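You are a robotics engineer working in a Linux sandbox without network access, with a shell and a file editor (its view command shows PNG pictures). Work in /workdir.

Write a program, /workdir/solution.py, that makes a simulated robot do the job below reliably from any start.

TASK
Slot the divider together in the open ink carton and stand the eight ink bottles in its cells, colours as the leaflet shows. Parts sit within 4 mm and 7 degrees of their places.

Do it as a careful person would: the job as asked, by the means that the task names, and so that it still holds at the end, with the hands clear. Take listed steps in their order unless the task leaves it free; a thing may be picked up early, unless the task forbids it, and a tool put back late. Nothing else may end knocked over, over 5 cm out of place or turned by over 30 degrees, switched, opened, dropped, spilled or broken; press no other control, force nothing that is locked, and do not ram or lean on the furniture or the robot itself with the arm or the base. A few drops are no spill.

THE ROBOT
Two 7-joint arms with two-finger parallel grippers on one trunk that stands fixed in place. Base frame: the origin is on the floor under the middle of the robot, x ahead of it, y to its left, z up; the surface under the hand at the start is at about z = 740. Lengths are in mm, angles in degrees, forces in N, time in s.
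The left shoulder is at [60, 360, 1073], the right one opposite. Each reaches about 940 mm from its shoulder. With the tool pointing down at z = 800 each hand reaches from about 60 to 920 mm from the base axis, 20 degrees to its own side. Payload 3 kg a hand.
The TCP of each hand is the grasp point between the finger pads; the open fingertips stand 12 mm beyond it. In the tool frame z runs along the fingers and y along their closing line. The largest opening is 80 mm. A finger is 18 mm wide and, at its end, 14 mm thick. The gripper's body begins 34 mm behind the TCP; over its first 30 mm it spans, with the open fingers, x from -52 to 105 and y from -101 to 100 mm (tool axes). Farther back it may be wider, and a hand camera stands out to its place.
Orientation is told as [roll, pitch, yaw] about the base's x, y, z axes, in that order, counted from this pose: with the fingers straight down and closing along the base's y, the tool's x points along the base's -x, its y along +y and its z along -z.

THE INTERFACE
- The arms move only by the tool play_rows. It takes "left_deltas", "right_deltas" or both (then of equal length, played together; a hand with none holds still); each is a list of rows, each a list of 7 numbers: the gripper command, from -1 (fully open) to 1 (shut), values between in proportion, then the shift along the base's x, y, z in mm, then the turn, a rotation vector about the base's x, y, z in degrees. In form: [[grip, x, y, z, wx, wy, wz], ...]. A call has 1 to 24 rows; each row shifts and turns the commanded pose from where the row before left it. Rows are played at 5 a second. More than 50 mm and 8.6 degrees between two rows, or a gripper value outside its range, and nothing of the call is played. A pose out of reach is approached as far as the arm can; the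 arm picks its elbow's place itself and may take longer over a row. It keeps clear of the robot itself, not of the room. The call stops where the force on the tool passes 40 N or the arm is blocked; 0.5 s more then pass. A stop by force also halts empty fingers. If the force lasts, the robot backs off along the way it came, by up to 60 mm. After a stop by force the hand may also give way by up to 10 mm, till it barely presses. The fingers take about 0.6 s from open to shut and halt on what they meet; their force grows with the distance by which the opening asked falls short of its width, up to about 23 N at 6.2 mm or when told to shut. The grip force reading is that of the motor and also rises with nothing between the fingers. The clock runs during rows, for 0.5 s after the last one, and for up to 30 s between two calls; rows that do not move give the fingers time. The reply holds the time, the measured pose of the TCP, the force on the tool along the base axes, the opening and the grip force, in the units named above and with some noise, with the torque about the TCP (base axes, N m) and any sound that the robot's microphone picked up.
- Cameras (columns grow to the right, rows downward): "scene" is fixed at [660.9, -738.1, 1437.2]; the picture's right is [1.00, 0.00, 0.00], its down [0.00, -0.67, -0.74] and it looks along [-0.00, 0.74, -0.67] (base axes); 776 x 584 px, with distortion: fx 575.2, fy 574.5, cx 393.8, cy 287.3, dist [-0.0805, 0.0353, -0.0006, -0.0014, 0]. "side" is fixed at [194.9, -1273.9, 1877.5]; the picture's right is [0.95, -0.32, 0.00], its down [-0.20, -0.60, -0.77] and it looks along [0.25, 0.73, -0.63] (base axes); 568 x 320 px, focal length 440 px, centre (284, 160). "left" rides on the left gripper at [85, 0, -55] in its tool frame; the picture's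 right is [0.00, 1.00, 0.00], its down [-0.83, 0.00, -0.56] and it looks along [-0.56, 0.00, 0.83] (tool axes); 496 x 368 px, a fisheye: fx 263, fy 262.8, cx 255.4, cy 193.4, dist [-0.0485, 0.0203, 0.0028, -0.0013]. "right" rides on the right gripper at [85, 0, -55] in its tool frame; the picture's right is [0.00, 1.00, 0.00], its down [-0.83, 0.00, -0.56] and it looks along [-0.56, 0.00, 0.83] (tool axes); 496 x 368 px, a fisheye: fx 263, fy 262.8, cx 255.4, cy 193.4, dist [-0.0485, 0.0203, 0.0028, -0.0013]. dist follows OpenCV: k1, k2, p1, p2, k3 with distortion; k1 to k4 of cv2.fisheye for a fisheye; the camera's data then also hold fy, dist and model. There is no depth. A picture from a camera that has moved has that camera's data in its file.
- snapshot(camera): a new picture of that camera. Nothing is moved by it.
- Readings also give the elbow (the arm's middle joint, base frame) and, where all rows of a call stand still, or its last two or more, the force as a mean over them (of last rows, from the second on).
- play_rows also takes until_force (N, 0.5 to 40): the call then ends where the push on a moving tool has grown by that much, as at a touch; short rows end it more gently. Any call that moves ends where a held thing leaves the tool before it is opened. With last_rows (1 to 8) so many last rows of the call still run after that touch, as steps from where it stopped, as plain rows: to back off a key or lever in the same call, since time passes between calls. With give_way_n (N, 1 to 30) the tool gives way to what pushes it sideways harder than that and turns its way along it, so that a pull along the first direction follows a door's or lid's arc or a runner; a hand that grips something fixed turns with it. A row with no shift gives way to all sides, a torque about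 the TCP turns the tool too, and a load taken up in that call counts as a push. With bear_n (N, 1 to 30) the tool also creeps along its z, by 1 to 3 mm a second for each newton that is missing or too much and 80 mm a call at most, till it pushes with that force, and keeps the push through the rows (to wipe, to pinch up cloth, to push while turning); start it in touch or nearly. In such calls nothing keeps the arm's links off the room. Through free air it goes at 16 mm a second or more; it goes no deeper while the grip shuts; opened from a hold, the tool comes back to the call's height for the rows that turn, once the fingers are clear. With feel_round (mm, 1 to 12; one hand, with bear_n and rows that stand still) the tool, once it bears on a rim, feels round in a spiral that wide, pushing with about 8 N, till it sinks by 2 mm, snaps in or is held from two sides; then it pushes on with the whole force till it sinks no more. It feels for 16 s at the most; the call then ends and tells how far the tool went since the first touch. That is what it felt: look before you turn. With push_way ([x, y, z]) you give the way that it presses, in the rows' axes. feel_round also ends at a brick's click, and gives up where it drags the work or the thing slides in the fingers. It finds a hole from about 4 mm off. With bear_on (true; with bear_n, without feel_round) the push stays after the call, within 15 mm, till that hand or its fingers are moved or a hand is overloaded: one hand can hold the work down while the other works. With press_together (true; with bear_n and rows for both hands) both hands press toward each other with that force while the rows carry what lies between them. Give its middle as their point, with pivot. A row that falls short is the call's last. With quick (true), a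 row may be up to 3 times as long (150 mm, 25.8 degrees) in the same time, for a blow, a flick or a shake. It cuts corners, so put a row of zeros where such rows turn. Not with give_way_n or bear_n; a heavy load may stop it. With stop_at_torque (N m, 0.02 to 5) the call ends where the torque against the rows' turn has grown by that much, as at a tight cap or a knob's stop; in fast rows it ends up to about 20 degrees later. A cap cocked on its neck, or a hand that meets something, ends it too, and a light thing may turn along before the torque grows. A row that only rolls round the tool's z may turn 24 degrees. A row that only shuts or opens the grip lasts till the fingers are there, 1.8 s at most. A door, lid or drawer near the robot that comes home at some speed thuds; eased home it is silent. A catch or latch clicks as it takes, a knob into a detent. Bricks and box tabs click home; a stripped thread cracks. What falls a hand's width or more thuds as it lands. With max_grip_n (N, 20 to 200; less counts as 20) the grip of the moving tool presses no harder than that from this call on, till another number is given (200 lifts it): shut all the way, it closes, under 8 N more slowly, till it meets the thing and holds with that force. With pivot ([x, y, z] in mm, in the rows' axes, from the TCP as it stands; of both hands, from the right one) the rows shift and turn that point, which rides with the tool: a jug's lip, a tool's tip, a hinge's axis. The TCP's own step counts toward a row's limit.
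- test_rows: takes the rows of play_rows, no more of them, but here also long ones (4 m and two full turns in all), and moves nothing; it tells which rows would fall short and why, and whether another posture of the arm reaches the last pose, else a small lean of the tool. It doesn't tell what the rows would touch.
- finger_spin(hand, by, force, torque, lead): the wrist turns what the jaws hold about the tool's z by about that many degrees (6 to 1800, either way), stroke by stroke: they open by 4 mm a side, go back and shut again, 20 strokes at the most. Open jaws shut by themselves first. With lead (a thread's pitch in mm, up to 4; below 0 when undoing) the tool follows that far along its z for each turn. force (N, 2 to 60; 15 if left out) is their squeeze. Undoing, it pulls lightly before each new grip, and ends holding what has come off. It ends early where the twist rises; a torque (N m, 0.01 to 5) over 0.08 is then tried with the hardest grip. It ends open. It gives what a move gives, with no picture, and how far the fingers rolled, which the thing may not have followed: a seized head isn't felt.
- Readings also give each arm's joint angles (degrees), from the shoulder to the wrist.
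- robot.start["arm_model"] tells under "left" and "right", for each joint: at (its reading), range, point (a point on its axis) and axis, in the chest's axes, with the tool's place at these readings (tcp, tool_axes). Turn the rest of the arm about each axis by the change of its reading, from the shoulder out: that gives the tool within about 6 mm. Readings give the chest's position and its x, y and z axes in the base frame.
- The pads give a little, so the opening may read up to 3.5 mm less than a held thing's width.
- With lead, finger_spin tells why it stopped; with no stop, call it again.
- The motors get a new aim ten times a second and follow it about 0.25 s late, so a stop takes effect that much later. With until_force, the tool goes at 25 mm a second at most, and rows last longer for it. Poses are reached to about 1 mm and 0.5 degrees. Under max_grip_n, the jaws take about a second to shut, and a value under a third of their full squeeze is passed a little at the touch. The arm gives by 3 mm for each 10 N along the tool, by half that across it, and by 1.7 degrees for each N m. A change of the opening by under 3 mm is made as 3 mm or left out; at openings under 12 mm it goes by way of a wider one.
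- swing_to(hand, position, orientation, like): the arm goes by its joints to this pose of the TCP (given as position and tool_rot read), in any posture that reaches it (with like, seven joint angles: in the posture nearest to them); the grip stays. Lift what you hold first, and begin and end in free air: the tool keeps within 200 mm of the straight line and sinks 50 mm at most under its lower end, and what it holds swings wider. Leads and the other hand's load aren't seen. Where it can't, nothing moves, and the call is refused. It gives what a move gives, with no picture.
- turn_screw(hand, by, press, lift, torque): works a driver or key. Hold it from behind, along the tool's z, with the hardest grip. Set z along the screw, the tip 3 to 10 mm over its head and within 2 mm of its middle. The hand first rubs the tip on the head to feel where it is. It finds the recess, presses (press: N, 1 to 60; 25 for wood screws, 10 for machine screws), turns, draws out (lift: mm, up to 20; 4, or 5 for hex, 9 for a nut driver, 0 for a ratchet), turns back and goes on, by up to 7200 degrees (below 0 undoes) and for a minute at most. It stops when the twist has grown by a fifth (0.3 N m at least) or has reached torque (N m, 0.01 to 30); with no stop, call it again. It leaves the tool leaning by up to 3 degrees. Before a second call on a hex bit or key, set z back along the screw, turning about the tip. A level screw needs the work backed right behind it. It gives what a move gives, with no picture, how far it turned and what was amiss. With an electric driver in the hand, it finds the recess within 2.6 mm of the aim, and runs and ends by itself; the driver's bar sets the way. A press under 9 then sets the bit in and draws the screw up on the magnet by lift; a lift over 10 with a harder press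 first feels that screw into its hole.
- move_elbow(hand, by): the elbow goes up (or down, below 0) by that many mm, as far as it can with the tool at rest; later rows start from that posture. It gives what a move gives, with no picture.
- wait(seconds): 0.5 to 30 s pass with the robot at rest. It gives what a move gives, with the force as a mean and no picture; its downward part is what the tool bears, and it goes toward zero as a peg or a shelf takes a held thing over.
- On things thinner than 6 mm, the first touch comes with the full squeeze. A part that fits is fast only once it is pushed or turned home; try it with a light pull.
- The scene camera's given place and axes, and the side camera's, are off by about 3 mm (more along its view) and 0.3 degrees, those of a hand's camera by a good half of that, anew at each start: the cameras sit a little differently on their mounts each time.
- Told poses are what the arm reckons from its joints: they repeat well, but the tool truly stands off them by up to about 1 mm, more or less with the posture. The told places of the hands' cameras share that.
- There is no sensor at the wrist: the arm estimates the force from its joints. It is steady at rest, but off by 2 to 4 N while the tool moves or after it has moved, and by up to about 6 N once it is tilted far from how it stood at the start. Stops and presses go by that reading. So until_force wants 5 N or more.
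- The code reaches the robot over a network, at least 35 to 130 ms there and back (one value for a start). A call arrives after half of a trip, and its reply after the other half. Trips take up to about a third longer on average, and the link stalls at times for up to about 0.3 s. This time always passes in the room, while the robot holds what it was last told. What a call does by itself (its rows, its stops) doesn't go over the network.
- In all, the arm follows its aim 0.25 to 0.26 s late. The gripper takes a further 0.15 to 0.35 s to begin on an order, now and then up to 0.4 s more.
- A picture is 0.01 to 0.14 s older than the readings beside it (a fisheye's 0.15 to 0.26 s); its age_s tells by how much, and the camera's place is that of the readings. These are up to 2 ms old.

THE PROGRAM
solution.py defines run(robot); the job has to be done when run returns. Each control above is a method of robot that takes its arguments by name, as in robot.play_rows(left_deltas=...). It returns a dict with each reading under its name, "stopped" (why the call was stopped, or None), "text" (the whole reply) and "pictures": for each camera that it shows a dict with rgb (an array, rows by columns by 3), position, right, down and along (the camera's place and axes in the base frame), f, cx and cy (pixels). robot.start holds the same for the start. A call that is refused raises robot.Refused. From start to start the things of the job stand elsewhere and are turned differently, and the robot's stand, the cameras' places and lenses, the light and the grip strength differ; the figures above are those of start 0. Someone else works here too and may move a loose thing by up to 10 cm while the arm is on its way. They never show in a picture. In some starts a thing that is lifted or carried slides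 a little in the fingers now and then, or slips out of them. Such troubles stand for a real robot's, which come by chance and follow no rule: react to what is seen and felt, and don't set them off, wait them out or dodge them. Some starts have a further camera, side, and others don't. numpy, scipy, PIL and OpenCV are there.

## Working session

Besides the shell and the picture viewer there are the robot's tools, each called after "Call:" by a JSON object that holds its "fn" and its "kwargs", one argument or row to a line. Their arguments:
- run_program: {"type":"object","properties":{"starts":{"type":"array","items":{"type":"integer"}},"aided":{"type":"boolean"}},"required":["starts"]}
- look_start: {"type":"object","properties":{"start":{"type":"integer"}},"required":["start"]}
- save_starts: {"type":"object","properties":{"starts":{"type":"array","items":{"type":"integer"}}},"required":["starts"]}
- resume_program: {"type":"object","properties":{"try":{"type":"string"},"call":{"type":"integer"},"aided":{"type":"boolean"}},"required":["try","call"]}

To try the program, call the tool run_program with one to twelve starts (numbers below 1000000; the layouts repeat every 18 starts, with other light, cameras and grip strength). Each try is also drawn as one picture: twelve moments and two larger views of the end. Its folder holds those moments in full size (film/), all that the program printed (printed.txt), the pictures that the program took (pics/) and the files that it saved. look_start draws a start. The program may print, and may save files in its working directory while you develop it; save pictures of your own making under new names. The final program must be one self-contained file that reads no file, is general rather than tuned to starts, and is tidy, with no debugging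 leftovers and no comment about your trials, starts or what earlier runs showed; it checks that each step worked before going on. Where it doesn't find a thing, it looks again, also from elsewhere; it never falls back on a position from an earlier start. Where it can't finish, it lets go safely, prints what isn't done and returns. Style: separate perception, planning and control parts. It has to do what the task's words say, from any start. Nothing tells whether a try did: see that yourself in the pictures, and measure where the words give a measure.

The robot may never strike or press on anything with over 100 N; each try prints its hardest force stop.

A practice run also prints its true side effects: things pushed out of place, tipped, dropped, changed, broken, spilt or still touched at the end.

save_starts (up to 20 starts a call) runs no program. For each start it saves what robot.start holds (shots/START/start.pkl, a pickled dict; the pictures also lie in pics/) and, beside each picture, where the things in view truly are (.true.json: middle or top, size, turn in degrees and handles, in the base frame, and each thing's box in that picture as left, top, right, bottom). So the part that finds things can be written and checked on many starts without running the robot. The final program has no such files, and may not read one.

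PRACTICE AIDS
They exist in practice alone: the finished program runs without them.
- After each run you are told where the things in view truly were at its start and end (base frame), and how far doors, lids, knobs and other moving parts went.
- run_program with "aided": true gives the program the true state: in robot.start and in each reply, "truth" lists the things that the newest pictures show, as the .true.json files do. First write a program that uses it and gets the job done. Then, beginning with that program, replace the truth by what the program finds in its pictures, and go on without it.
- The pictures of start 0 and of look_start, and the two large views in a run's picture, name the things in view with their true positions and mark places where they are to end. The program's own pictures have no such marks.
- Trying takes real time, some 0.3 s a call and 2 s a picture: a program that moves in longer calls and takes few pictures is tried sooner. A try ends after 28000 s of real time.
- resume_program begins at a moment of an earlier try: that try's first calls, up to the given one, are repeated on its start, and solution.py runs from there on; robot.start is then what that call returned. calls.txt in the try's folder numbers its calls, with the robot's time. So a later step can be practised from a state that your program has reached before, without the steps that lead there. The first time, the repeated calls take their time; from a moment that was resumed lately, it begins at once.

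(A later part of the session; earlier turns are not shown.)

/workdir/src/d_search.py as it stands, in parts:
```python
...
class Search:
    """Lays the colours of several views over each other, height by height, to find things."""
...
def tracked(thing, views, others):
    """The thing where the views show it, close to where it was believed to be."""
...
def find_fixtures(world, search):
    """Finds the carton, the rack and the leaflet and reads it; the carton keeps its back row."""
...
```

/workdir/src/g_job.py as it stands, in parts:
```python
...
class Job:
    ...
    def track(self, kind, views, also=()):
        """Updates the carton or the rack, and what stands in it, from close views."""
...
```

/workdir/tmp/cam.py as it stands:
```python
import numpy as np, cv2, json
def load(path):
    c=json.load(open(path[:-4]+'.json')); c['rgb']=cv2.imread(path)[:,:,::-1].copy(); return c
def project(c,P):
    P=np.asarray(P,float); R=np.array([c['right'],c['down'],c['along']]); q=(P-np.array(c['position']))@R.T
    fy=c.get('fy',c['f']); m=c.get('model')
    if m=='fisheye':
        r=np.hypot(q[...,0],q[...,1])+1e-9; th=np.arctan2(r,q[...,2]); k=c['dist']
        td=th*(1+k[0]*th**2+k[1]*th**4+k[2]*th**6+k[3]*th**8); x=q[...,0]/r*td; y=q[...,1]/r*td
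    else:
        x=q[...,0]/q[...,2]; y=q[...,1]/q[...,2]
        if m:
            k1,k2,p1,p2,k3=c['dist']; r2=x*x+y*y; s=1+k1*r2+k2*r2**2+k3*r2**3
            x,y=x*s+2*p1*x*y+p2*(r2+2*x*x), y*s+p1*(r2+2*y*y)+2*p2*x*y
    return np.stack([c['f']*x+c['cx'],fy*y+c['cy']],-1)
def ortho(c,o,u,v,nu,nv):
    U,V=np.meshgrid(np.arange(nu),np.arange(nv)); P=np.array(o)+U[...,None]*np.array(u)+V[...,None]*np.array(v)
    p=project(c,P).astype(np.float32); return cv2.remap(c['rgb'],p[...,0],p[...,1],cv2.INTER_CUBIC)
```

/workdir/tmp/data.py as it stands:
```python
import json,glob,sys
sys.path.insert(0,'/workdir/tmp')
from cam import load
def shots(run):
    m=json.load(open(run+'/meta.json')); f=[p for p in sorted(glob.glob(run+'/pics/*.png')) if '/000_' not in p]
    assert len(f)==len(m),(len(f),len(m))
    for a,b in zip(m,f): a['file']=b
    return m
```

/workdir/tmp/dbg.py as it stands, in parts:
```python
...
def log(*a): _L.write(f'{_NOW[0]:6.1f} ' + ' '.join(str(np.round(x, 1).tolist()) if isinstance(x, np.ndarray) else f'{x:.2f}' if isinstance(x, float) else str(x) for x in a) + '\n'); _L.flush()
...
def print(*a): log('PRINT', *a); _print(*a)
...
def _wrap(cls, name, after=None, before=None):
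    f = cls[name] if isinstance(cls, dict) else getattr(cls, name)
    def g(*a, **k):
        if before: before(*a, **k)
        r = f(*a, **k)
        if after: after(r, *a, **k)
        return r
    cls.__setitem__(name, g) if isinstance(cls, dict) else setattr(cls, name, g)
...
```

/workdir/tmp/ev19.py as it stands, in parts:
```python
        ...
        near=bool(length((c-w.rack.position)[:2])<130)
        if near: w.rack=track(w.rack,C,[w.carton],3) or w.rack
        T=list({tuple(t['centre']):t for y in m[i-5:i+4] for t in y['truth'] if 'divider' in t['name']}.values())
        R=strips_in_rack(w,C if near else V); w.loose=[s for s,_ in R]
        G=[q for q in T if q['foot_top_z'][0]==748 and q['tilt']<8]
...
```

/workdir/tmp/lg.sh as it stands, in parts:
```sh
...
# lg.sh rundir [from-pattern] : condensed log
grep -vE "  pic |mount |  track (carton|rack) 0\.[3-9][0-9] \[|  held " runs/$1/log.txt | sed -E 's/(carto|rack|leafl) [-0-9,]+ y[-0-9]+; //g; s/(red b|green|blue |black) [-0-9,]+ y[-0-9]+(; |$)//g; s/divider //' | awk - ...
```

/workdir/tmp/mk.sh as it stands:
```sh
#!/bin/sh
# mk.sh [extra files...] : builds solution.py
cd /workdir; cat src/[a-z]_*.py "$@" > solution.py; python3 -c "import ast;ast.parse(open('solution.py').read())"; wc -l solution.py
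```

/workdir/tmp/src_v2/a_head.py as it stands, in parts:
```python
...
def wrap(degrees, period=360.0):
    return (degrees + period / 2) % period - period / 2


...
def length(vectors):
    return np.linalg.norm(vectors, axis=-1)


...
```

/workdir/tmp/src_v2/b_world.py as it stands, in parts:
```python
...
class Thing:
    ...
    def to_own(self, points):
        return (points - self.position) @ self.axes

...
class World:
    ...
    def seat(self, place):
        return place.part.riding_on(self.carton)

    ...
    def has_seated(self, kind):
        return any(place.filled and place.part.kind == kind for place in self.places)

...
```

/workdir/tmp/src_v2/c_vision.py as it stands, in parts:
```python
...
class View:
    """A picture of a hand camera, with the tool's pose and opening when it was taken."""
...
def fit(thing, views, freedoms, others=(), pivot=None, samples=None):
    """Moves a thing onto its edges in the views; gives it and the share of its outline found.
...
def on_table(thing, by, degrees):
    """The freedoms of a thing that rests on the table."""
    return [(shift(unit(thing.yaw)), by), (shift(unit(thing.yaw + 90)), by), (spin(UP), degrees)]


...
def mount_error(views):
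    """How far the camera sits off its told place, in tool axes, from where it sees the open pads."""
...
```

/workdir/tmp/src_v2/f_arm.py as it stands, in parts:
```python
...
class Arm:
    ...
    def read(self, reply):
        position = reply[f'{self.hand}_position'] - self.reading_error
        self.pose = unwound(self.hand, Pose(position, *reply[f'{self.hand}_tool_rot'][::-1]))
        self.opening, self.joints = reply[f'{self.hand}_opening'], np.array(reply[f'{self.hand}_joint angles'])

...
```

View /workdir/tmp/m0.jpg

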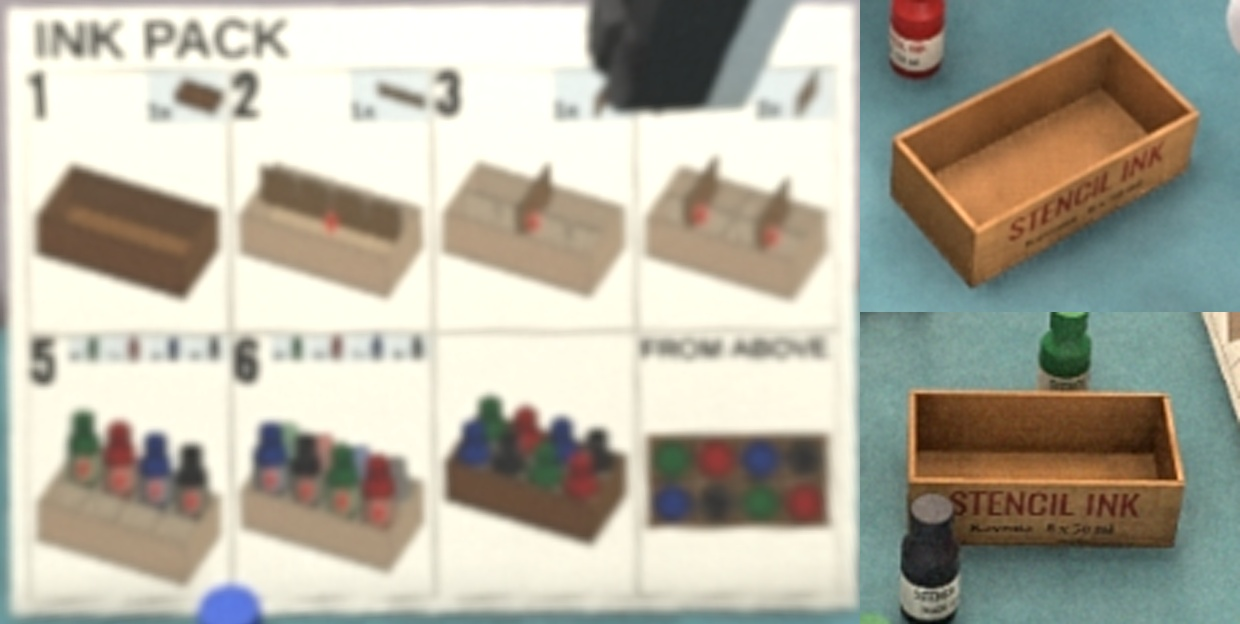

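```bash
cd /workdir && python3 - <<'E'
import json,glob,numpy as np
for d in sorted(glob.glob('runs/024_*'))+sorted(glob.glob('runs/012_*'))[:12]:
    m=json.load(open(d+'/meta.json')); last=None; out=[]
    for i,x in enumerate(m):
        c=[t for t in x['truth'] or [] if 'carton' in t['name']]
        if not c: continue
        p=np.array(c[0]['centre'][:2]); a=np.radians(c[0]['yaw']); R=np.array([[np.cos(a),-np.sin(a)],[np.sin(a),np.cos(a)]])
        n=sum(1 for t in x['truth'] if ('divider' in t['name'] or 'bottle' in t['name']) and np.hypot(*(np.array(t['centre'][:2])-p))<70 and t['centre'][2]<790)
        if last is not None and np.hypot(*(p-last))>1.5: out.append(f"n{n}:{np.round((p-last)@R).astype(int).tolist()}")
        last=p
    print(d[5:],' '.join(out))
E
```

```text
024_start1 n4:[-1, -1]
024_start11 
024_start16 n2:[-3, -1] n3:[2, 0]
024_start2 
024_start4 n7:[0, -2]
024_start5 n1:[-2, 0] n3:[4, 0] n4:[2, 0]
024_start8 
012_start0 n2:[-2, 1] n4:[-3, 0]
012_start10 n4:[2, -1]
012_start12 n4:[-2, -1]
012_start13 n3:[2, 1]
012_start14 n3:[-2, 0]
012_start15 n4:[2, 1]
012_start16 
012_start17 n4:[-2, 1]
012_start3 
012_start5 n2:[2, 2] n3:[4, 0]
012_start6 n2:[-3, -1]
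012_start9 n2:[2, 0] n4:[-4, 0]
```

```bash
cd /workdir/tmp && cat > ev31.py <<'E'
from lib import *
# carton drift in an unaided run, from the hand pictures
for d in sys.argv[1:]:
    fs=sorted(glob.glob(f'/workdir/runs/{d}/pics/*_left.png')+glob.glob(f'/workdir/runs/{d}/pics/*_right.png'),key=lambda s:int(s.split('/')[-1].split('_')[0]))[2:]
    V=[View(load(f),80,np.zeros(3)) for f in fs[:6]]
    err={h:mount_error([v for v,f in zip(V,fs) if h in f]) for h in('left','right')}
    w=World(); find_fixtures(w,Search([View(load(f),80,err['left' if 'left' in f else 'right']) for f in fs[:6]])); c=c0=w.carton; out=[]
    for f in fs[6:]:
        v=View(load(f),30,err['left' if 'left' in f else 'right'])
        if length((v.tool.position-c.position)[:2])>75: continue
        try: c=tracked(c,[v],[])
        except NotSeen: continue
        out.append(f"{f.split('/')[-1][:5]}z{v.tool.position[2]:.0f}:{c0.to_own(c.position)[0]:.1f},{c0.to_own(c.position)[1]:.1f}")
    print(d,' '.join(out))
E
python3 ev31.py 026_start68 026_start71
```

```text
026_start68 052_lz891:0.2,-0.3 054_lz845:0.0,-0.4 068_lz889:0.5,-0.1 071_lz889:0.1,-0.0 084_lz891:0.3,-0.2 086_lz844:-0.5,-0.1 103_lz890:3.4,-0.1 106_lz889:2.7,-0.2 122_lz890:2.7,0.1 124_lz846:2.8,-0.3 140_lz889:5.9,-0.3 144_lz889:5.6,-0.3 159_lz890:5.3,-0.3 161_lz846:5.4,-0.5 176_lz890:7.7,-0.7 179_lz889:7.0,-0.7 192_rz920:7.8,-0.0 194_rz878:7.9,0.2 202_rz882:8.0,0.4 216_rz922:7.0,0.4 218_rz880:7.8,-0.1 224_rz881:7.8,0.3 236_rz921:7.6,0.6 238_rz880:7.8,0.3 245_rz881:7.7,0.5 256_rz921:7.3,0.6 259_rz879:7.8,0.5 268_rz881:8.0,0.6 279_rz920:8.0,0.8 281_rz879:7.8,1.5 290_rz884:8.1,1.2 300_rz921:8.4,-0.8 303_rz880:8.1,0.4 309_rz881:8.3,0.2 327_rz922:6.8,0.8 329_rz881:7.6,0.9 336_rz881:7.8,1.1 347_rz921:7.9,0.3 350_rz878:8.2,0.7 359_rz881:8.1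,1.2 362_rz889:7.6,0.3 365_rz889:7.6,0.6
026_start71 050_lz890:-0.1,0.3 052_lz846:-0.0,0.7 061_lz889:-0.7,0.8 065_lz889:-0.1,1.0 080_lz891:-0.2,1.4 082_lz846:-0.7,1.4 098_lz888:-1.2,1.0 102_lz890:-1.6,1.1 114_lz889:-1.1,1.5 116_lz844:-1.3,1.6 130_lz888:-2.0,0.8 134_lz888:-1.8,1.5 149_lz891:-2.1,1.4 151_lz847:-1.8,1.6 165_lz888:-3.9,1.9 168_lz889:-4.1,2.0 184_rz921:-3.3,1.1 186_rz879:-4.0,1.2 195_rz881:-3.8,1.1 207_rz921:-3.9,1.2 209_rz879:-4.0,0.8 216_rz881:-4.1,0.7 231_rz921:-4.2,1.3 233_rz879:-4.0,1.2 239_rz881:-4.3,1.3 250_rz920:-4.5,1.9 252_rz879:-4.4,1.1 260_rz881:-4.3,1.1 271_rz920:-3.5,0.5 273_rz879:-3.5,1.3 279_rz882:-3.7,1.3 290_rz921:-3.7,1.5 292_rz879:-3.9,1.2 299_rz881:-4.1,1.2 314_rz921:-3.6,1.5 317_rz879:-3.4,1.6 323_rz882:-3.9,1.4 334_rz920:-4.0,1.5 336_rz880:-4.0,1.1 342_rz881:-3.9,1.4 345_rz888:-4.0,0.9 348_rz889:-3.7,1.1
```

```bash
cd /workdir && cat > tmp/x8.py <<'E'

def _setup(robot):
    _CAP['time'] = 400
    J = [None]
    def probe(tag):
        job = J[0]; w = job.world
        if not w.carton or length((job.arm.pose.position - w.carton.position)[:2]) > 90: return
        v = View(job.robot.snapshot(camera=job.arm.hand)['pictures'][job.arm.hand], job.arm.opening, job.arm.mount_error)
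        c, s = fit(w.carton, [v], on_table(w.carton, 5, 3), [w.seat(p) for p in w.places[:4]], w.carton.middle)
        T = _TRUTH[0]; tc = [t for t in T if 'carton' in t['name']][0]
        log('PROBE', tag, 'carton', w.carton.to_own(c.position)[:2], 'true', w.carton.to_own(np.array(tc['centre']))[:2], tc['yaw'], 'tool', w.carton.to_own(v.tool.position), f'r{job.arm.pose.roll:.1f}',
            [(np.round(w.carton.to_own(np.array(t['centre'])), 1).tolist(), round(wrap(t['yaw'] - tc['yaw'], 90)), t['tilt']) for t in T if 'divider' in t['name'] and length(np.array(t['centre'][:2]) - job.arm.pose.position[:2]) < 25 and ('short' in t['name'] or not w.has_seated('long'))])
    _wrap(Job, 'fill', before=lambda s, p: J.__setitem__(0, s))
    _wrap(Job, 'lower', before=lambda s, *a, **k: probe('before lower'), after=lambda r, s, *a, **k: probe('lowered'))
    _wrap(Arm, 'release', after=lambda r, s: probe('released'))
    _wrap(Job, 'press_home', before=lambda s, *a: probe('before press'), after=lambda r, s, *a: probe('pressed'))
    def stop(r, s, p):
        if all(q.filled for q in s.world.places[:4]): log('STRIPS DONE'); raise SystemExit
    _wrap(Job, 'fill', stop)
E
tmp/mk.sh tmp/dbg.py tmp/x8.py
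```

```text
2014 solution.py
```

Call:
{"fn": "run_program", "kwargs": {
  "starts": [68,5,16],
  "aided": true
}}

```text
start 68: the program ran to its end; ended at 225 s after 173 calls; force stops 0; side effects: none; picture: runs/028_start68/film.png
truly, at the start (base frame, mm): open ink carton middle [645.0, -46.0, 767.0], turned -6.0 degrees; long divider strip middle [589.0, 166.0, 772.0], turned -123.0 degrees; short divider strip middle [463.0, 247.0, 772.0], turned -123.0 degrees; short divider strip middle [505.0, 220.0, 772.0], turned -123.0 degrees; short divider strip middle [547.0, 193.0, 772.0], turned -123.0 degrees; black stencil ink bottle middle [515.0, 42.0, 783.0], turned -95.0 degrees; black stencil ink bottle middle [675.0, -430.0, 783.0], turned -65.0 degrees; blue stencil ink bottle middle [900.0, -301.0, 783.0], turned -110.0 degrees; blue stencil ink bottle middle [592.0, -264.0, 783.0], turned 135.0 degrees; red stencil ink bottle middle [653.0, -528.0, 783.0], turned 12.0 degrees; red stencil ink bottle middle [703.0, -195.0, 783.0], turned 61.0 degrees; green stencil ink bottle middle [577.0, -392.0, 783.0], turned 121.0 degrees; green stencil ink bottle middle [843.0, -414.0, 783.0], turned -100.0 degrees; strip rack middle [526.0, 207.0, 751.0], turned -123.0 degrees
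truly, at the end (base frame, mm): open ink carton middle [644.0, -48.0, 767.0], turned -6.0 degrees; long divider strip middle [644.0, -48.0, 768.0], turned 174.0 degrees; short divider strip middle [644.0, -48.0, 768.0], turned 84.0 degrees; short divider strip middle [604.0, -44.0, 768.0], turned 83.0 degrees; short divider strip middle [684.0, -52.0, 768.0], turned 84.0 degrees; black stencil ink bottle middle [515.0, 42.0, 783.0], turned -95.0 degrees; black stencil ink bottle middle [675.0, -430.0, 783.0], turned -65.0 degrees; blue stencil ink bottle middle [900.0, -301.0, 783.0], turned -110.0 degrees; blue stencil ink bottle middle [592.0, -264.0, 783.0], turned 135.0 degrees; red stencil ink bottle middle [653.0, -528.0, 783.0], turned 12.0 degrees; red stencil ink bottle middle [703.0, -195.0, 783.0], turned 61.0 degrees; green stencil ink bottle middle [577.0, -392.0, 783.0], turned 121.0 degrees; green stencil ink bottle middle [843.0, -414.0, 783.0], turned -100.0 degrees; ink pack leaflet middle [895.0, -31.0, 873.0], turned -91.0 degrees; strip rack middle [526.0, 207.0, 751.0], turned -123.0 degrees
harness time cap

start 5: the program ran to its end; ended at 196 s after 157 calls; force stops 0; side effects: none; picture: runs/028_start5/film.png
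truly, at the start (base frame, mm): open ink carton middle [417.0, -261.0, 767.0], turned 146.0 degrees; long divider strip middle [640.0, 144.0, 772.0], turned -100.0 degrees; short divider strip middle [492.0, 169.0, 772.0], turned -100.0 degrees; short divider strip middle [541.0, 161.0, 772.0], turned -100.0 degrees; short divider strip middle [590.0, 152.0, 772.0], turned -100.0 degrees; black stencil ink bottle middle [658.0, -327.0, 783.0], turned 26.0 degrees; black stencil ink bottle middle [449.0, -89.0, 783.0], turned -53.0 degrees; blue stencil ink bottle middle [695.0, -86.0, 783.0], turned -174.0 degrees; blue stencil ink bottle middle [555.0, -360.0, 783.0], turned -142.0 degrees; red stencil ink bottle middle [629.0, -125.0, 783.0], turned -149.0 degrees; red stencil ink bottle middle [547.0, -447.0, 783.0], turned 26.0 degrees; green stencil ink bottle middle [719.0, -499.0, 783.0], turned -134.0 degrees; green stencil ink bottle middle [534.0, 30.0, 783.0], turned -9.0 degrees; strip rack middle [566.0, 157.0, 751.0], turned -100.0 degrees
truly, at the end (base frame, mm): open ink carton middle [413.0, -259.0, 767.0], turned 146.0 degrees; long divider strip middle [413.0, -259.0, 768.0], turned -34.0 degrees; short divider strip middle [413.0, -259.0, 768.0], turned -124.0 degrees; short divider strip middle [379.0, -237.0, 768.0], turned -124.0 degrees; short divider strip middle [446.0, -282.0, 768.0], turned -124.0 degrees; black stencil ink bottle middle [658.0, -327.0, 783.0], turned 26.0 degrees; black stencil ink bottle middle [449.0, -89.0, 783.0], turned -53.0 degrees; blue stencil ink bottle middle [695.0, -86.0, 783.0], turned -174.0 degrees; blue stencil ink bottle middle [555.0, -360.0, 783.0], turned -142.0 degrees; red stencil ink bottle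 middle [629.0, -125.0, 783.0], turned -149.0 degrees; red stencil ink bottle middle [547.0, -447.0, 783.0], turned 26.0 degrees; green stencil ink bottle middle [719.0, -499.0, 783.0], turned -134.0 degrees; green stencil ink bottle middle [534.0, 30.0, 783.0], turned -9.0 degrees
harness time cap

start 16: the program ran to its end; ended at 203 s after 165 calls; force stops 0; side effects: none; picture: runs/028_start16/film.png
truly, at the start (base frame, mm): open ink carton middle [528.0, -15.0, 767.0], turned 120.0 degrees; long divider strip middle [640.0, 228.0, 772.0], turned -70.0 degrees; short divider strip middle [499.0, 177.0, 772.0], turned -70.0 degrees; short divider strip middle [546.0, 194.0, 772.0], turned -70.0 degrees; short divider strip middle [593.0, 211.0, 772.0], turned -70.0 degrees; black stencil ink bottle middle [915.0, -260.0, 783.0], turned 101.0 degrees; black stencil ink bottle middle [731.0, -41.0, 783.0], turned -1.0 degrees; blue stencil ink bottle middle [598.0, -254.0, 783.0], turned -34.0 degrees; blue stencil ink bottle middle [865.0, 43.0, 783.0], turned 22.0 degrees; red stencil ink bottle middle [686.0, -207.0, 783.0], turned -157.0 degrees; red stencil ink bottle middle [549.0, -430.0, 783.0], turned -158.0 degrees; green stencil ink bottle middle [772.0, -250.0, 783.0], turned -57.0 degrees; green stencil ink bottle middle [826.0, -352.0, 783.0], turned 32.0 degrees; strip rack middle [570.0, 202.0, 751.0], turned -70.0 degrees
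truly, at the end (base frame, mm): open ink carton middle [530.0, -17.0, 767.0], turned 120.0 degrees; long divider strip middle [529.0, -17.0, 768.0], turned -60.0 degrees; short divider strip middle [529.0, -17.0, 768.0], turned 30.0 degrees; short divider strip middle [509.0, 18.0, 768.0], turned 30.0 degrees; short divider strip middle [550.0, -52.0, 768.0], turned 29.0 degrees; black stencil ink bottle middle [915.0, -260.0, 783.0], turned 101.0 degrees; black stencil ink bottle middle [731.0, -41.0, 783.0], turned -1.0 degrees; blue stencil ink bottle middle [598.0, -254.0, 783.0], turned -34.0 degrees; blue stencil ink bottle middle [865.0, 43.0, 783.0], turned 22.0 degrees; red stencil ink bottle middle [686.0, -207.0, 783.0], turned -157.0 degrees; red stencil ink bottle middle [549.0, -430.0, 783.0], turned -158.0 degrees; green stencil ink bottle middle [772.0, -250.0, 783.0], turned -57.0 degrees; green stencil ink bottle middle [826.0, -352.0, 783.0], turned 32.0 degrees; strip rack middle [569.0, 202.0, 751.0], turned -70.0 degrees
harness time cap
```

```bash
cd /workdir && for s in 68 5 16; do echo == $s; grep -E "PROBE|TAKE|touch|PRINT|lower " runs/028_start$s/log.txt | sed -E 's/PROBE //; s/ +/ /g' | cut -c1-170 | grep -vE "before press"; done
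```

```text
== 68
 37.9 TAKE long strip left cost 4 [589, 164, 792] y57 p0 r0 -> [645, -48, 788] y-6 p0 r0
 64.0 before lower carton [0.2, -0.0] true [-0.7, 2.4] -6.00 tool [0.1, -0.0, 107.4] r-0.2 [([-0.6, 1.4, 87.3], 0, 0)]
 69.4 touch 6 [0.3, -0.5, 4.1]
 69.4 lower True [0.3, -0.5, 0.1]
 69.4 lowered carton [0.5, -0.0] true [-0.6, 1.4] -6.00 tool [0.4, -0.4, 49.2] r0.1 [([-0.6, 1.4, 29.3], 0, 0)]
 70.7 released carton [0.5, -0.1] true [-0.6, 1.4] -6.00 tool [0.4, -0.4, 49.2] r0.1 [([-0.6, 1.4, 29.3], 0, 0)]
 79.0 TAKE short strip left cost 3 [463, 245, 792] y57 p0 r0 -> [645, -48, 804] y-96 p0 r0
 108.4 before lower carton [0.3, -1.7] true [-0.1, 0.5] -6.00 tool [-0.0, -0.1, 80.2] r-0.3 [([-1.1, 0.4, 59.5], 0, 0)]
 110.0 lower True [0.7, 0.5, 0.5]
 110.0 lowered carton [0.0, -1.0] true [-0.2, 1.5] -6.00 tool [0.5, 1.2, 66.3] r0.1 [([-0.2, 1.5, 45.5], 0, 0)]
 111.1 released carton [-0.4, -1.2] true [-0.2, 1.5] -6.00 tool [0.5, 1.3, 66.2] r0.1 [([-1.1, 0.4, 29.5], 0, 1)]
 120.3 touch 6 [0.4, -0.2, 7.8]
 122.2 pressed carton [-0.5, -0.9] true [-0.2, 1.5] -6.00 tool [-0.9, 1.0, 143.0] r0.3 [([-1.1, 0.4, 29.5], 0, 1)]
 131.7 TAKE short strip left cost 3 [504, 218, 792] y58 p0 r0 -> [605, -45, 802] y-96 p0 r0
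 151.1 before lower carton [0.3, -0.1] true [0.3, 2.4] -6.00 tool [-40.1, 0.3, 106.8] r0.1 [([-40.9, 2.3, 87.4], 0, 0)]
 153.9 lower True [-0.4, 0.1, 0.7]
 153.9 lowered carton [0.3, -0.7] true [-0.7, 2.3] -6.00 tool [-40.2, -0.1, 66.2] r0.0 [([-40.8, 1.3, 46.4], 0, 0)]
 155.0 released carton [0.5, -0.0] true [0.3, 2.4] -6.00 tool [-40.1, 0.1, 65.8] r-0.1 [([-39.8, 1.4, 29.4], 0, 0)]
 164.1 touch 6 [0.1, 0.1, 7.6]
 166.1 pressed carton [0.5, 0.1] true [0.3, 2.4] -6.00 tool [-40.2, 0.2, 142.2] r-0.1 [([-39.8, 1.4, 29.4], 0, 0)]
 175.6 TAKE short strip left cost 3 [547, 191, 792] y57 p0 r0 -> [685, -53, 803] y-96 p0 r0
 200.8 before lower carton [0.1, -0.2] true [0.2, 2.3] -6.00 tool [40.3, -0.6, 107.0] r0.3 [([39.5, 1.2, 86.6], 0, 0)]
 203.6 lower True [0.1, -0.2, 0.5]
 203.6 lowered carton [0.4, -0.7] true [0.3, 1.3] -6.00 tool [40.1, -0.5, 66.0] r0.1 [([39.5, 1.2, 45.6], 0, 0)]
 204.8 released carton [-0.1, -0.7] true [-0.7, 1.2] -6.00 tool [40.1, -0.4, 66.0] r0.1 [([39.5, 1.2, 29.6], 0, 1)]
 214.3 touch 6 [0.8, 0.1, 8.0]
 216.2 pressed carton [-0.3, -0.4] true [-0.7, 1.2] -6.00 tool [39.2, -1.0, 142.5] r0.1 [([39.5, 1.2, 29.6], 0, 1)]
 224.8 PRINT harness time cap
== 5
 37.7 TAKE long strip left cost 4 [639, 143, 792] y-99 p0 r0 -> [418, -263, 788] y-34 p0 r0
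 51.8 before lower carton [0.3, -0.1] true [-1.0, 0.6] 146.00 tool [0.1, -0.4, 107.0] r0.1 [([-1.0, 0.6, 86.4], 1, 0)]
 57.2 touch 6 [0.4, -0.1, 4.4]
 57.2 lower True [0.4, -0.1, 0.4]
 57.2 lowered carton [0.2, 0.3] true [-1.0, 0.6] 146.00 tool [0.5, -0.0, 49.5] r0.0 [([-1.0, 0.6, 29.4], 0, 0)]
 58.4 released carton [0.6, 0.3] true [-1.0, 0.6] 146.00 tool [0.6, 0.1, 49.8] r-0.1 [([-0.5, -0.2, 29.4], 0, 1)]
 68.0 TAKE short strip left cost 3 [491, 167, 792] y-99 p0 r0 -> [417, -261, 804] y-123 p0 r0
 88.3 before lower carton [0.4, -1.5] true [-0.7, -0.7] 146.00 tool [-0.0, -0.3, 80.9] r0.0 [([-0.7, -0.7, 60.9], 1, 0)]
 89.7 lower True [-0.0, -0.3, 0.5]
 89.7 lowered carton [0.1, -1.5] true [0.2, -0.2] 146.00 tool [0.3, -0.4, 65.8] r0.0 [([-0.7, -0.7, 45.9], 0, 0)]
 90.8 released carton [-1.7, -1.4] true [-2.0, -0.4] 146.00 tool [0.6, -0.4, 65.8] r0.0 [([-2.0, -0.4, 29.9], 0, 0)]
 99.9 touch 6 [0.3, -0.4, 7.8]
 101.8 pressed carton [-2.1, -0.9] true [-2.0, -0.4] 146.00 tool [-0.1, 0.3, 141.5] r0.0 [([-2.0, -0.4, 29.9], 0, 0)]
 110.4 TAKE short strip left cost 3 [540, 160, 792] y-99 p0 r0 -> [381, -239, 804] y-123 p0 r0
 128.3 before lower carton [0.0, -0.2] true [-0.5, 0.5] 146.00 tool [-39.5, 0.2, 107.8] r0.0 [([-40.2, 0.7, 87.1], 0, 0)]
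 131.2 lower True [1.0, -0.1, 0.3]
 131.2 lowered carton [0.2, -0.0] true [-0.5, 0.5] 146.00 tool [-39.1, 0.6, 66.1] r0.1 [([-40.2, 0.7, 45.1], 0, 0)]
 132.4 released carton [-2.6, -0.1] true [-3.3, 1.1] 146.00 tool [-39.1, 0.9, 66.2] r0.1 [([-44.3, 1.6, 30.1], 0, 0)]
 141.7 touch 6 [-0.2, -1.2, 8.1]
 143.7 pressed carton [-2.6, -0.2] true [-3.3, 1.1] 146.00 tool [-40.2, 1.1, 142.7] r0.1 [([-43.8, 0.7, 30.1], 0, 1)]
 152.9 TAKE short strip left cost 3 [589, 152, 792] y-99 p0 r0 -> [446, -282, 804] y-124 p0 r0
 171.9 before lower carton [0.1, -0.2] true [-0.3, 1.3] 146.00 tool [40.2, 0.0, 105.8] r-0.1 [([39.4, 1.1, 86.4], 0, 0)]
 174.7 lower True [0.5, -0.1, 0.6]
 174.7 lowered carton [0.3, -0.1] true [-0.3, 1.3] 146.00 tool [40.4, -0.1, 66.2] r0.0 [([39.4, 1.1, 46.4], 0, 0)]
 175.8 released carton [0.1, -0.1] true [-0.3, 1.3] 146.00 tool [40.4, -0.1, 66.1] r0.0 [([39.9, 0.2, 29.4], 0, 0)]
 185.1 touch 6 [0.5, -0.3, 7.2]
 187.1 pressed carton [-0.1, 0.1] true [-0.3, 1.3] 146.00 tool [39.5, 0.2, 141.2] r0.0 [([39.9, 0.2, 29.4], 0, 0)]
 195.7 PRINT harness time cap
== 16
 39.2 TAKE long strip left cost 3 [640, 229, 792] y-70 p0 r0 -> [528, -15, 788] y-60 p0 r0
 56.8 before lower carton [0.3, 0.1] true [1.0, -0.9] 120.00 tool [0.4, 0.1, 107.1] r0.2 [([1.0, -0.9, 87.2], 0, 0)]
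 62.4 touch 6 [0.1, 0.1, 4.3]
 62.4 lower True [0.1, 0.1, 0.3]
 62.4 lowered carton [0.8, 0.1] true [1.0, -0.9] 120.00 tool [0.5, 0.0, 49.0] r-0.3 [([1.0, -0.9, 29.2], 0, 0)]
 64.2 released carton [0.6, 0.3] true [1.0, -0.9] 120.00 tool [0.4, 0.1, 49.2] r0.2 [([1.0, -0.9, 29.2], 0, 0)]
 72.9 TAKE short strip left cost 2 [499, 178, 792] y-70 p0 r0 -> [529, -13, 804] y30 p0 r0
 94.9 before lower carton [-0.3, 0.4] true [1.0, -1.4] 120.00 tool [-0.8, -0.1, 79.0] r0.1 [([0.2, -0.9, 60.3], 0, 0)]
 96.4 lower True [-0.4, 0.1, 0.4]
 96.4 lowered carton [0.4, 0.6] true [1.0, -1.4] 120.00 tool [0.1, -0.0, 66.0] r0.1 [([0.2, -0.9, 47.3], -1, 0)]
 97.8 released carton [0.3, 0.7] true [1.0, -1.4] 120.00 tool [0.1, -0.1, 66.0] r0.1 [([0.2, -0.9, 29.3], -1, 0)]
 107.3 touch 6 [0.5, -0.3, 7.8]
 109.2 pressed carton [0.3, 0.6] true [1.5, -0.6] 120.00 tool [-0.9, -0.4, 142.0] r0.0 [([0.2, -0.9, 29.3], -1, 0)]
 116.1 TAKE short strip left cost 2 [547, 195, 792] y-70 p0 r0 -> [509, 22, 804] y30 p0 r0
 135.5 before lower carton [0.4, 0.3] true [1.4, -1.0] 120.00 tool [-40.0, -0.4, 107.4] r0.0 [([-39.5, -1.9, 87.7], 0, 0)]
 138.5 lower True [-0.2, 0.0, 0.9]
 138.5 lowered carton [-0.1, -0.1] true [0.9, -1.9] 120.00 tool [-40.4, 0.0, 66.7] r-0.1 [([-39.5, -1.9, 46.7], 0, 1)]
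 139.8 released carton [-0.0, -0.0] true [0.9, -1.9] 120.00 tool [-40.4, 0.0, 66.8] r-0.1 [([-39.5, -1.9, 29.7], 0, 0)]
 149.2 touch 6 [0.4, -0.7, 7.9]
 151.2 pressed carton [0.3, -0.1] true [0.9, -1.9] 120.00 tool [-40.4, -0.3, 142.3] r-0.1 [([-39.5, -1.9, 29.7], 0, 0)]
 157.9 TAKE short strip left cost 2 [593, 212, 792] y-70 p0 r0 -> [548, -48, 804] y30 p0 r0
 180.1 before lower carton [0.2, 0.2] true [1.2, -1.5] 120.00 tool [39.8, 0.1, 106.2] r-0.2 [([40.7, -1.2, 85.8], 0, 1)]
 183.2 lower True [-0.3, -0.5, 0.9]
 183.2 lowered carton [0.2, 0.0] true [1.2, -1.5] 120.00 tool [40.2, -0.3, 66.1] r-0.2 [([40.7, -1.2, 45.8], 0, 0)]
 184.3 released carton [2.5, 0.4] true [3.5, -1.7] 120.00 tool [40.0, -0.2, 65.5] r0.3 [([44.3, -0.9, 28.8], -1, 0)]
 193.9 touch 6 [0.1, -0.3, 7.5]
 195.9 pressed carton [2.7, -0.0] true [4.0, -0.8] 120.00 tool [39.5, 0.2, 142.5] r0.3 [([44.3, -0.9, 28.8], -1, 0)]
 202.4 PRINT harness time cap
```

```bash
cd /workdir && cd tmp && cat drops.py && python3 - <<'E'
s=open('ev19.py').read()
s=s.replace("if near: w.rack=track(w.rack,C,[w.carton],3) or w.rack","""if near:
            try: w.rack=tracked(w.rack,C,[w.carton])
            except NotSeen: print('rack not tracked')""")
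open('ev19.py','w').write(s)
E
(OMP_NUM_THREADS=1 python3 ev19.py > ev19.out 2>&1 &) ; sleep 1; echo started
```

```text
from lib import *
def drop_cases():
    out=[]
    for d in sorted(glob.glob('/workdir/runs/016_*')):
        m=shots(d)
        for i,x in enumerate(m):
            if 'drop' in x and not (x['drop']['foot_top_z'][0]==748 and x['drop']['tilt']<8):
                close=[y for y in m[i+1:i+4] if y['tag']=='look_closely']
                out.append((d.split('_start')[1],m,i,x['drop'],m[i-5:i+1],close))
    return out
def merr(m): return {h:mount_error([mkview(x) for x in m[:6] if x['cam']==h]) for h in ('left','right')}
if __name__=='__main__':
    ims=[]
    for s,m,i,t,sv,cl in drop_cases():
        print(s,i,t['name'][:5],t['tilt'],len(cl))
        v=mkview(cl[0]); u,w=v.project(np.array(t['centre'],float)); 
        im=cv2.getRectSubPix(np.clip(v.rgb[:,:,::-1]*1.3,0,255).astype(np.uint8),(280,220),(float(u),float(w)))
        cv2.putText(im,f"{s}/{i} t{t['tilt']}",(4,16),0,.5,(0,255,255),1); ims.append(im)
    tile(ims,5)
started
```

Call:
{"fn": "save_starts", "kwargs": {
  "starts": [200,201,202,203,204,205,206,207,208,209,210,211,212,213,214,215,216,217,218,219]
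}}

```text
shots/200: start.pkl, pics/000_scene.true.json, pics/000_right.true.json, pics/000_left.true.json, pics/000_side.true.json
shots/201: start.pkl, pics/000_scene.true.json, pics/000_right.true.json, pics/000_left.true.json, pics/000_side.true.json
shots/202: start.pkl, pics/000_scene.true.json, pics/000_right.true.json, pics/000_left.true.json, pics/000_side.true.json
shots/203: start.pkl, pics/000_scene.true.json, pics/000_right.true.json, pics/000_left.true.json, pics/000_side.true.json
shots/204: start.pkl, pics/000_scene.true.json, pics/000_right.true.json, pics/000_left.true.json, pics/000_side.true.json
shots/205: start.pkl, pics/000_scene.true.json, pics/000_right.true.json, pics/000_left.true.json, pics/000_side.true.json
shots/206: start.pkl, pics/000_scene.true.json, pics/000_right.true.json, pics/000_left.true.json, pics/000_side.true.json
shots/207: start.pkl, pics/000_scene.true.json, pics/000_right.true.json, pics/000_left.true.json, pics/000_side.true.json
shots/208: start.pkl, pics/000_scene.true.json, pics/000_right.true.json, pics/000_left.true.json, pics/000_side.true.json
shots/209: start.pkl, pics/000_scene.true.json, pics/000_right.true.json, pics/000_left.true.json, pics/000_side.true.json
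shots/210: start.pkl, pics/000_scene.true.json, pics/000_right.true.json, pics/000_left.true.json, pics/000_side.true.json
shots/211: start.pkl, pics/000_scene.true.json, pics/000_right.true.json, pics/000_left.true.json, pics/000_side.true.json
shots/212: start.pkl, pics/000_scene.true.json, pics/000_right.true.json, pics/000_left.true.json, pics/000_side.true.json
shots/213: start.pkl, pics/000_scene.true.json, pics/000_right.true.json, pics/000_left.true.json, pics/000_side.true.json
shots/214: start.pkl, pics/000_scene.true.json, pics/000_right.true.json, pics/000_left.true.json, pics/000_side.true.json
shots/215: start.pkl, pics/000_scene.true.json, pics/000_right.true.json, pics/000_left.true.json, pics/000_side.true.json
shots/216: start.pkl, pics/000_scene.true.json, pics/000_right.true.json, pics/000_left.true.json, pics/000_side.true.json
shots/217: start.pkl, pics/000_scene.true.json, pics/000_right.true.json, pics/000_left.true.json, pics/000_side.true.json
shots/218: start.pkl, pics/000_scene.true.json, pics/000_right.true.json, pics/000_left.true.json, pics/000_side.true.json
shots/219: start.pkl, pics/000_scene.true.json, pics/000_right.true.json, pics/000_left.true.json, pics/000_side.true.json
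```

Call:
{"fn": "save_starts", "kwargs": {
  "starts": [220,221,222,223,224,225,226,227,228,229,230,231,232,233,234,235,236,237,238,239]
}}

```text
shots/220: start.pkl, pics/000_scene.true.json, pics/000_right.true.json, pics/000_left.true.json, pics/000_side.true.json
shots/221: start.pkl, pics/000_scene.true.json, pics/000_right.true.json, pics/000_left.true.json, pics/000_side.true.json
shots/222: start.pkl, pics/000_scene.true.json, pics/000_right.true.json, pics/000_left.true.json, pics/000_side.true.json
shots/223: start.pkl, pics/000_scene.true.json, pics/000_right.true.json, pics/000_left.true.json, pics/000_side.true.json
shots/224: start.pkl, pics/000_scene.true.json, pics/000_right.true.json, pics/000_left.true.json, pics/000_side.true.json
shots/225: start.pkl, pics/000_scene.true.json, pics/000_right.true.json, pics/000_left.true.json, pics/000_side.true.json
shots/226: start.pkl, pics/000_scene.true.json, pics/000_right.true.json, pics/000_left.true.json, pics/000_side.true.json
shots/227: start.pkl, pics/000_scene.true.json, pics/000_right.true.json, pics/000_left.true.json, pics/000_side.true.json
shots/228: start.pkl, pics/000_scene.true.json, pics/000_right.true.json, pics/000_left.true.json, pics/000_side.true.json
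shots/229: start.pkl, pics/000_scene.true.json, pics/000_right.true.json, pics/000_left.true.json, pics/000_side.true.json
shots/230: start.pkl, pics/000_scene.true.json, pics/000_right.true.json, pics/000_left.true.json, pics/000_side.true.json
shots/231: start.pkl, pics/000_scene.true.json, pics/000_right.true.json, pics/000_left.true.json, pics/000_side.true.json
shots/232: start.pkl, pics/000_scene.true.json, pics/000_right.true.json, pics/000_left.true.json, pics/000_side.true.json
shots/233: start.pkl, pics/000_scene.true.json, pics/000_right.true.json, pics/000_left.true.json, pics/000_side.true.json
shots/234: start.pkl, pics/000_scene.true.json, pics/000_right.true.json, pics/000_left.true.json, pics/000_side.true.json
shots/235: start.pkl, pics/000_scene.true.json, pics/000_right.true.json, pics/000_left.true.json, pics/000_side.true.json
shots/236: start.pkl, pics/000_scene.true.json, pics/000_right.true.json, pics/000_left.true.json, pics/000_side.true.json
shots/237: start.pkl, pics/000_scene.true.json, pics/000_right.true.json, pics/000_left.true.json, pics/000_side.true.json
shots/238: start.pkl, pics/000_scene.true.json, pics/000_right.true.json, pics/000_left.true.json, pics/000_side.true.json
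shots/239: start.pkl, pics/000_scene.true.json, pics/000_right.true.json, pics/000_left.true.json, pics/000_side.true.json
```

Call:
{"fn": "save_starts", "kwargs": {
  "starts": [240,241,242,243,244,245,246,247,248,249,250,251,252,253,254,255,256,257,258,259]
}}

```text
shots/240: start.pkl, pics/000_scene.true.json, pics/000_right.true.json, pics/000_left.true.json, pics/000_side.true.json
shots/241: start.pkl, pics/000_scene.true.json, pics/000_right.true.json, pics/000_left.true.json, pics/000_side.true.json
shots/242: start.pkl, pics/000_scene.true.json, pics/000_right.true.json, pics/000_left.true.json, pics/000_side.true.json
shots/243: start.pkl, pics/000_scene.true.json, pics/000_right.true.json, pics/000_left.true.json, pics/000_side.true.json
shots/244: start.pkl, pics/000_scene.true.json, pics/000_right.true.json, pics/000_left.true.json, pics/000_side.true.json
shots/245: start.pkl, pics/000_scene.true.json, pics/000_right.true.json, pics/000_left.true.json, pics/000_side.true.json
shots/246: start.pkl, pics/000_scene.true.json, pics/000_right.true.json, pics/000_left.true.json, pics/000_side.true.json
shots/247: start.pkl, pics/000_scene.true.json, pics/000_right.true.json, pics/000_left.true.json, pics/000_side.true.json
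shots/248: start.pkl, pics/000_scene.true.json, pics/000_right.true.json, pics/000_left.true.json, pics/000_side.true.json
shots/249: start.pkl, pics/000_scene.true.json, pics/000_right.true.json, pics/000_left.true.json, pics/000_side.true.json
shots/250: start.pkl, pics/000_scene.true.json, pics/000_right.true.json, pics/000_left.true.json, pics/000_side.true.json
shots/251: start.pkl, pics/000_scene.true.json, pics/000_right.true.json, pics/000_left.true.json, pics/000_side.true.json
shots/252: start.pkl, pics/000_scene.true.json, pics/000_right.true.json, pics/000_left.true.json, pics/000_side.true.json
shots/253: start.pkl, pics/000_scene.true.json, pics/000_right.true.json, pics/000_left.true.json, pics/000_side.true.json
shots/254: start.pkl, pics/000_scene.true.json, pics/000_right.true.json, pics/000_left.true.json, pics/000_side.true.json
shots/255: start.pkl, pics/000_scene.true.json, pics/000_right.true.json, pics/000_left.true.json, pics/000_side.true.json
shots/256: start.pkl, pics/000_scene.true.json, pics/000_right.true.json, pics/000_left.true.json, pics/000_side.true.json
shots/257: start.pkl, pics/000_scene.true.json, pics/000_right.true.json, pics/000_left.true.json, pics/000_side.true.json
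shots/258: start.pkl, pics/000_scene.true.json, pics/000_right.true.json, pics/000_left.true.json, pics/000_side.true.json
shots/259: start.pkl, pics/000_scene.true.json, pics/000_right.true.json, pics/000_left.true.json, pics/000_side.true.json
```

Call:
{"fn": "save_starts", "kwargs": {
  "starts": [260,261,262,263,264,265,266,267,268,269,270,271,272,273,274,275,276,277,278,279]
}}

```text
shots/260: start.pkl, pics/000_scene.true.json, pics/000_right.true.json, pics/000_left.true.json, pics/000_side.true.json
shots/261: start.pkl, pics/000_scene.true.json, pics/000_right.true.json, pics/000_left.true.json, pics/000_side.true.json
shots/262: start.pkl, pics/000_scene.true.json, pics/000_right.true.json, pics/000_left.true.json, pics/000_side.true.json
shots/263: start.pkl, pics/000_scene.true.json, pics/000_right.true.json, pics/000_left.true.json, pics/000_side.true.json
shots/264: start.pkl, pics/000_scene.true.json, pics/000_right.true.json, pics/000_left.true.json, pics/000_side.true.json
shots/265: start.pkl, pics/000_scene.true.json, pics/000_right.true.json, pics/000_left.true.json, pics/000_side.true.json
shots/266: start.pkl, pics/000_scene.true.json, pics/000_right.true.json, pics/000_left.true.json, pics/000_side.true.json
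shots/267: start.pkl, pics/000_scene.true.json, pics/000_right.true.json, pics/000_left.true.json, pics/000_side.true.json
shots/268: start.pkl, pics/000_scene.true.json, pics/000_right.true.json, pics/000_left.true.json, pics/000_side.true.json
shots/269: start.pkl, pics/000_scene.true.json, pics/000_right.true.json, pics/000_left.true.json, pics/000_side.true.json
shots/270: start.pkl, pics/000_scene.true.json, pics/000_right.true.json, pics/000_left.true.json, pics/000_side.true.json
shots/271: start.pkl, pics/000_scene.true.json, pics/000_right.true.json, pics/000_left.true.json, pics/000_side.true.json
shots/272: start.pkl, pics/000_scene.true.json, pics/000_right.true.json, pics/000_left.true.json, pics/000_side.true.json
shots/273: start.pkl, pics/000_scene.true.json, pics/000_right.true.json, pics/000_left.true.json, pics/000_side.true.json
shots/274: start.pkl, pics/000_scene.true.json, pics/000_right.true.json, pics/000_left.true.json, pics/000_side.true.json
shots/275: start.pkl, pics/000_scene.true.json, pics/000_right.true.json, pics/000_left.true.json, pics/000_side.true.json
shots/276: start.pkl, pics/000_scene.true.json, pics/000_right.true.json, pics/000_left.true.json, pics/000_side.true.json
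shots/277: start.pkl, pics/000_scene.true.json, pics/000_right.true.json, pics/000_left.true.json, pics/000_side.true.json
shots/278: start.pkl, pics/000_scene.true.json, pics/000_right.true.json, pics/000_left.true.json, pics/000_side.true.json
shots/279: start.pkl, pics/000_scene.true.json, pics/000_right.true.json, pics/000_left.true.json, pics/000_side.true.json
```

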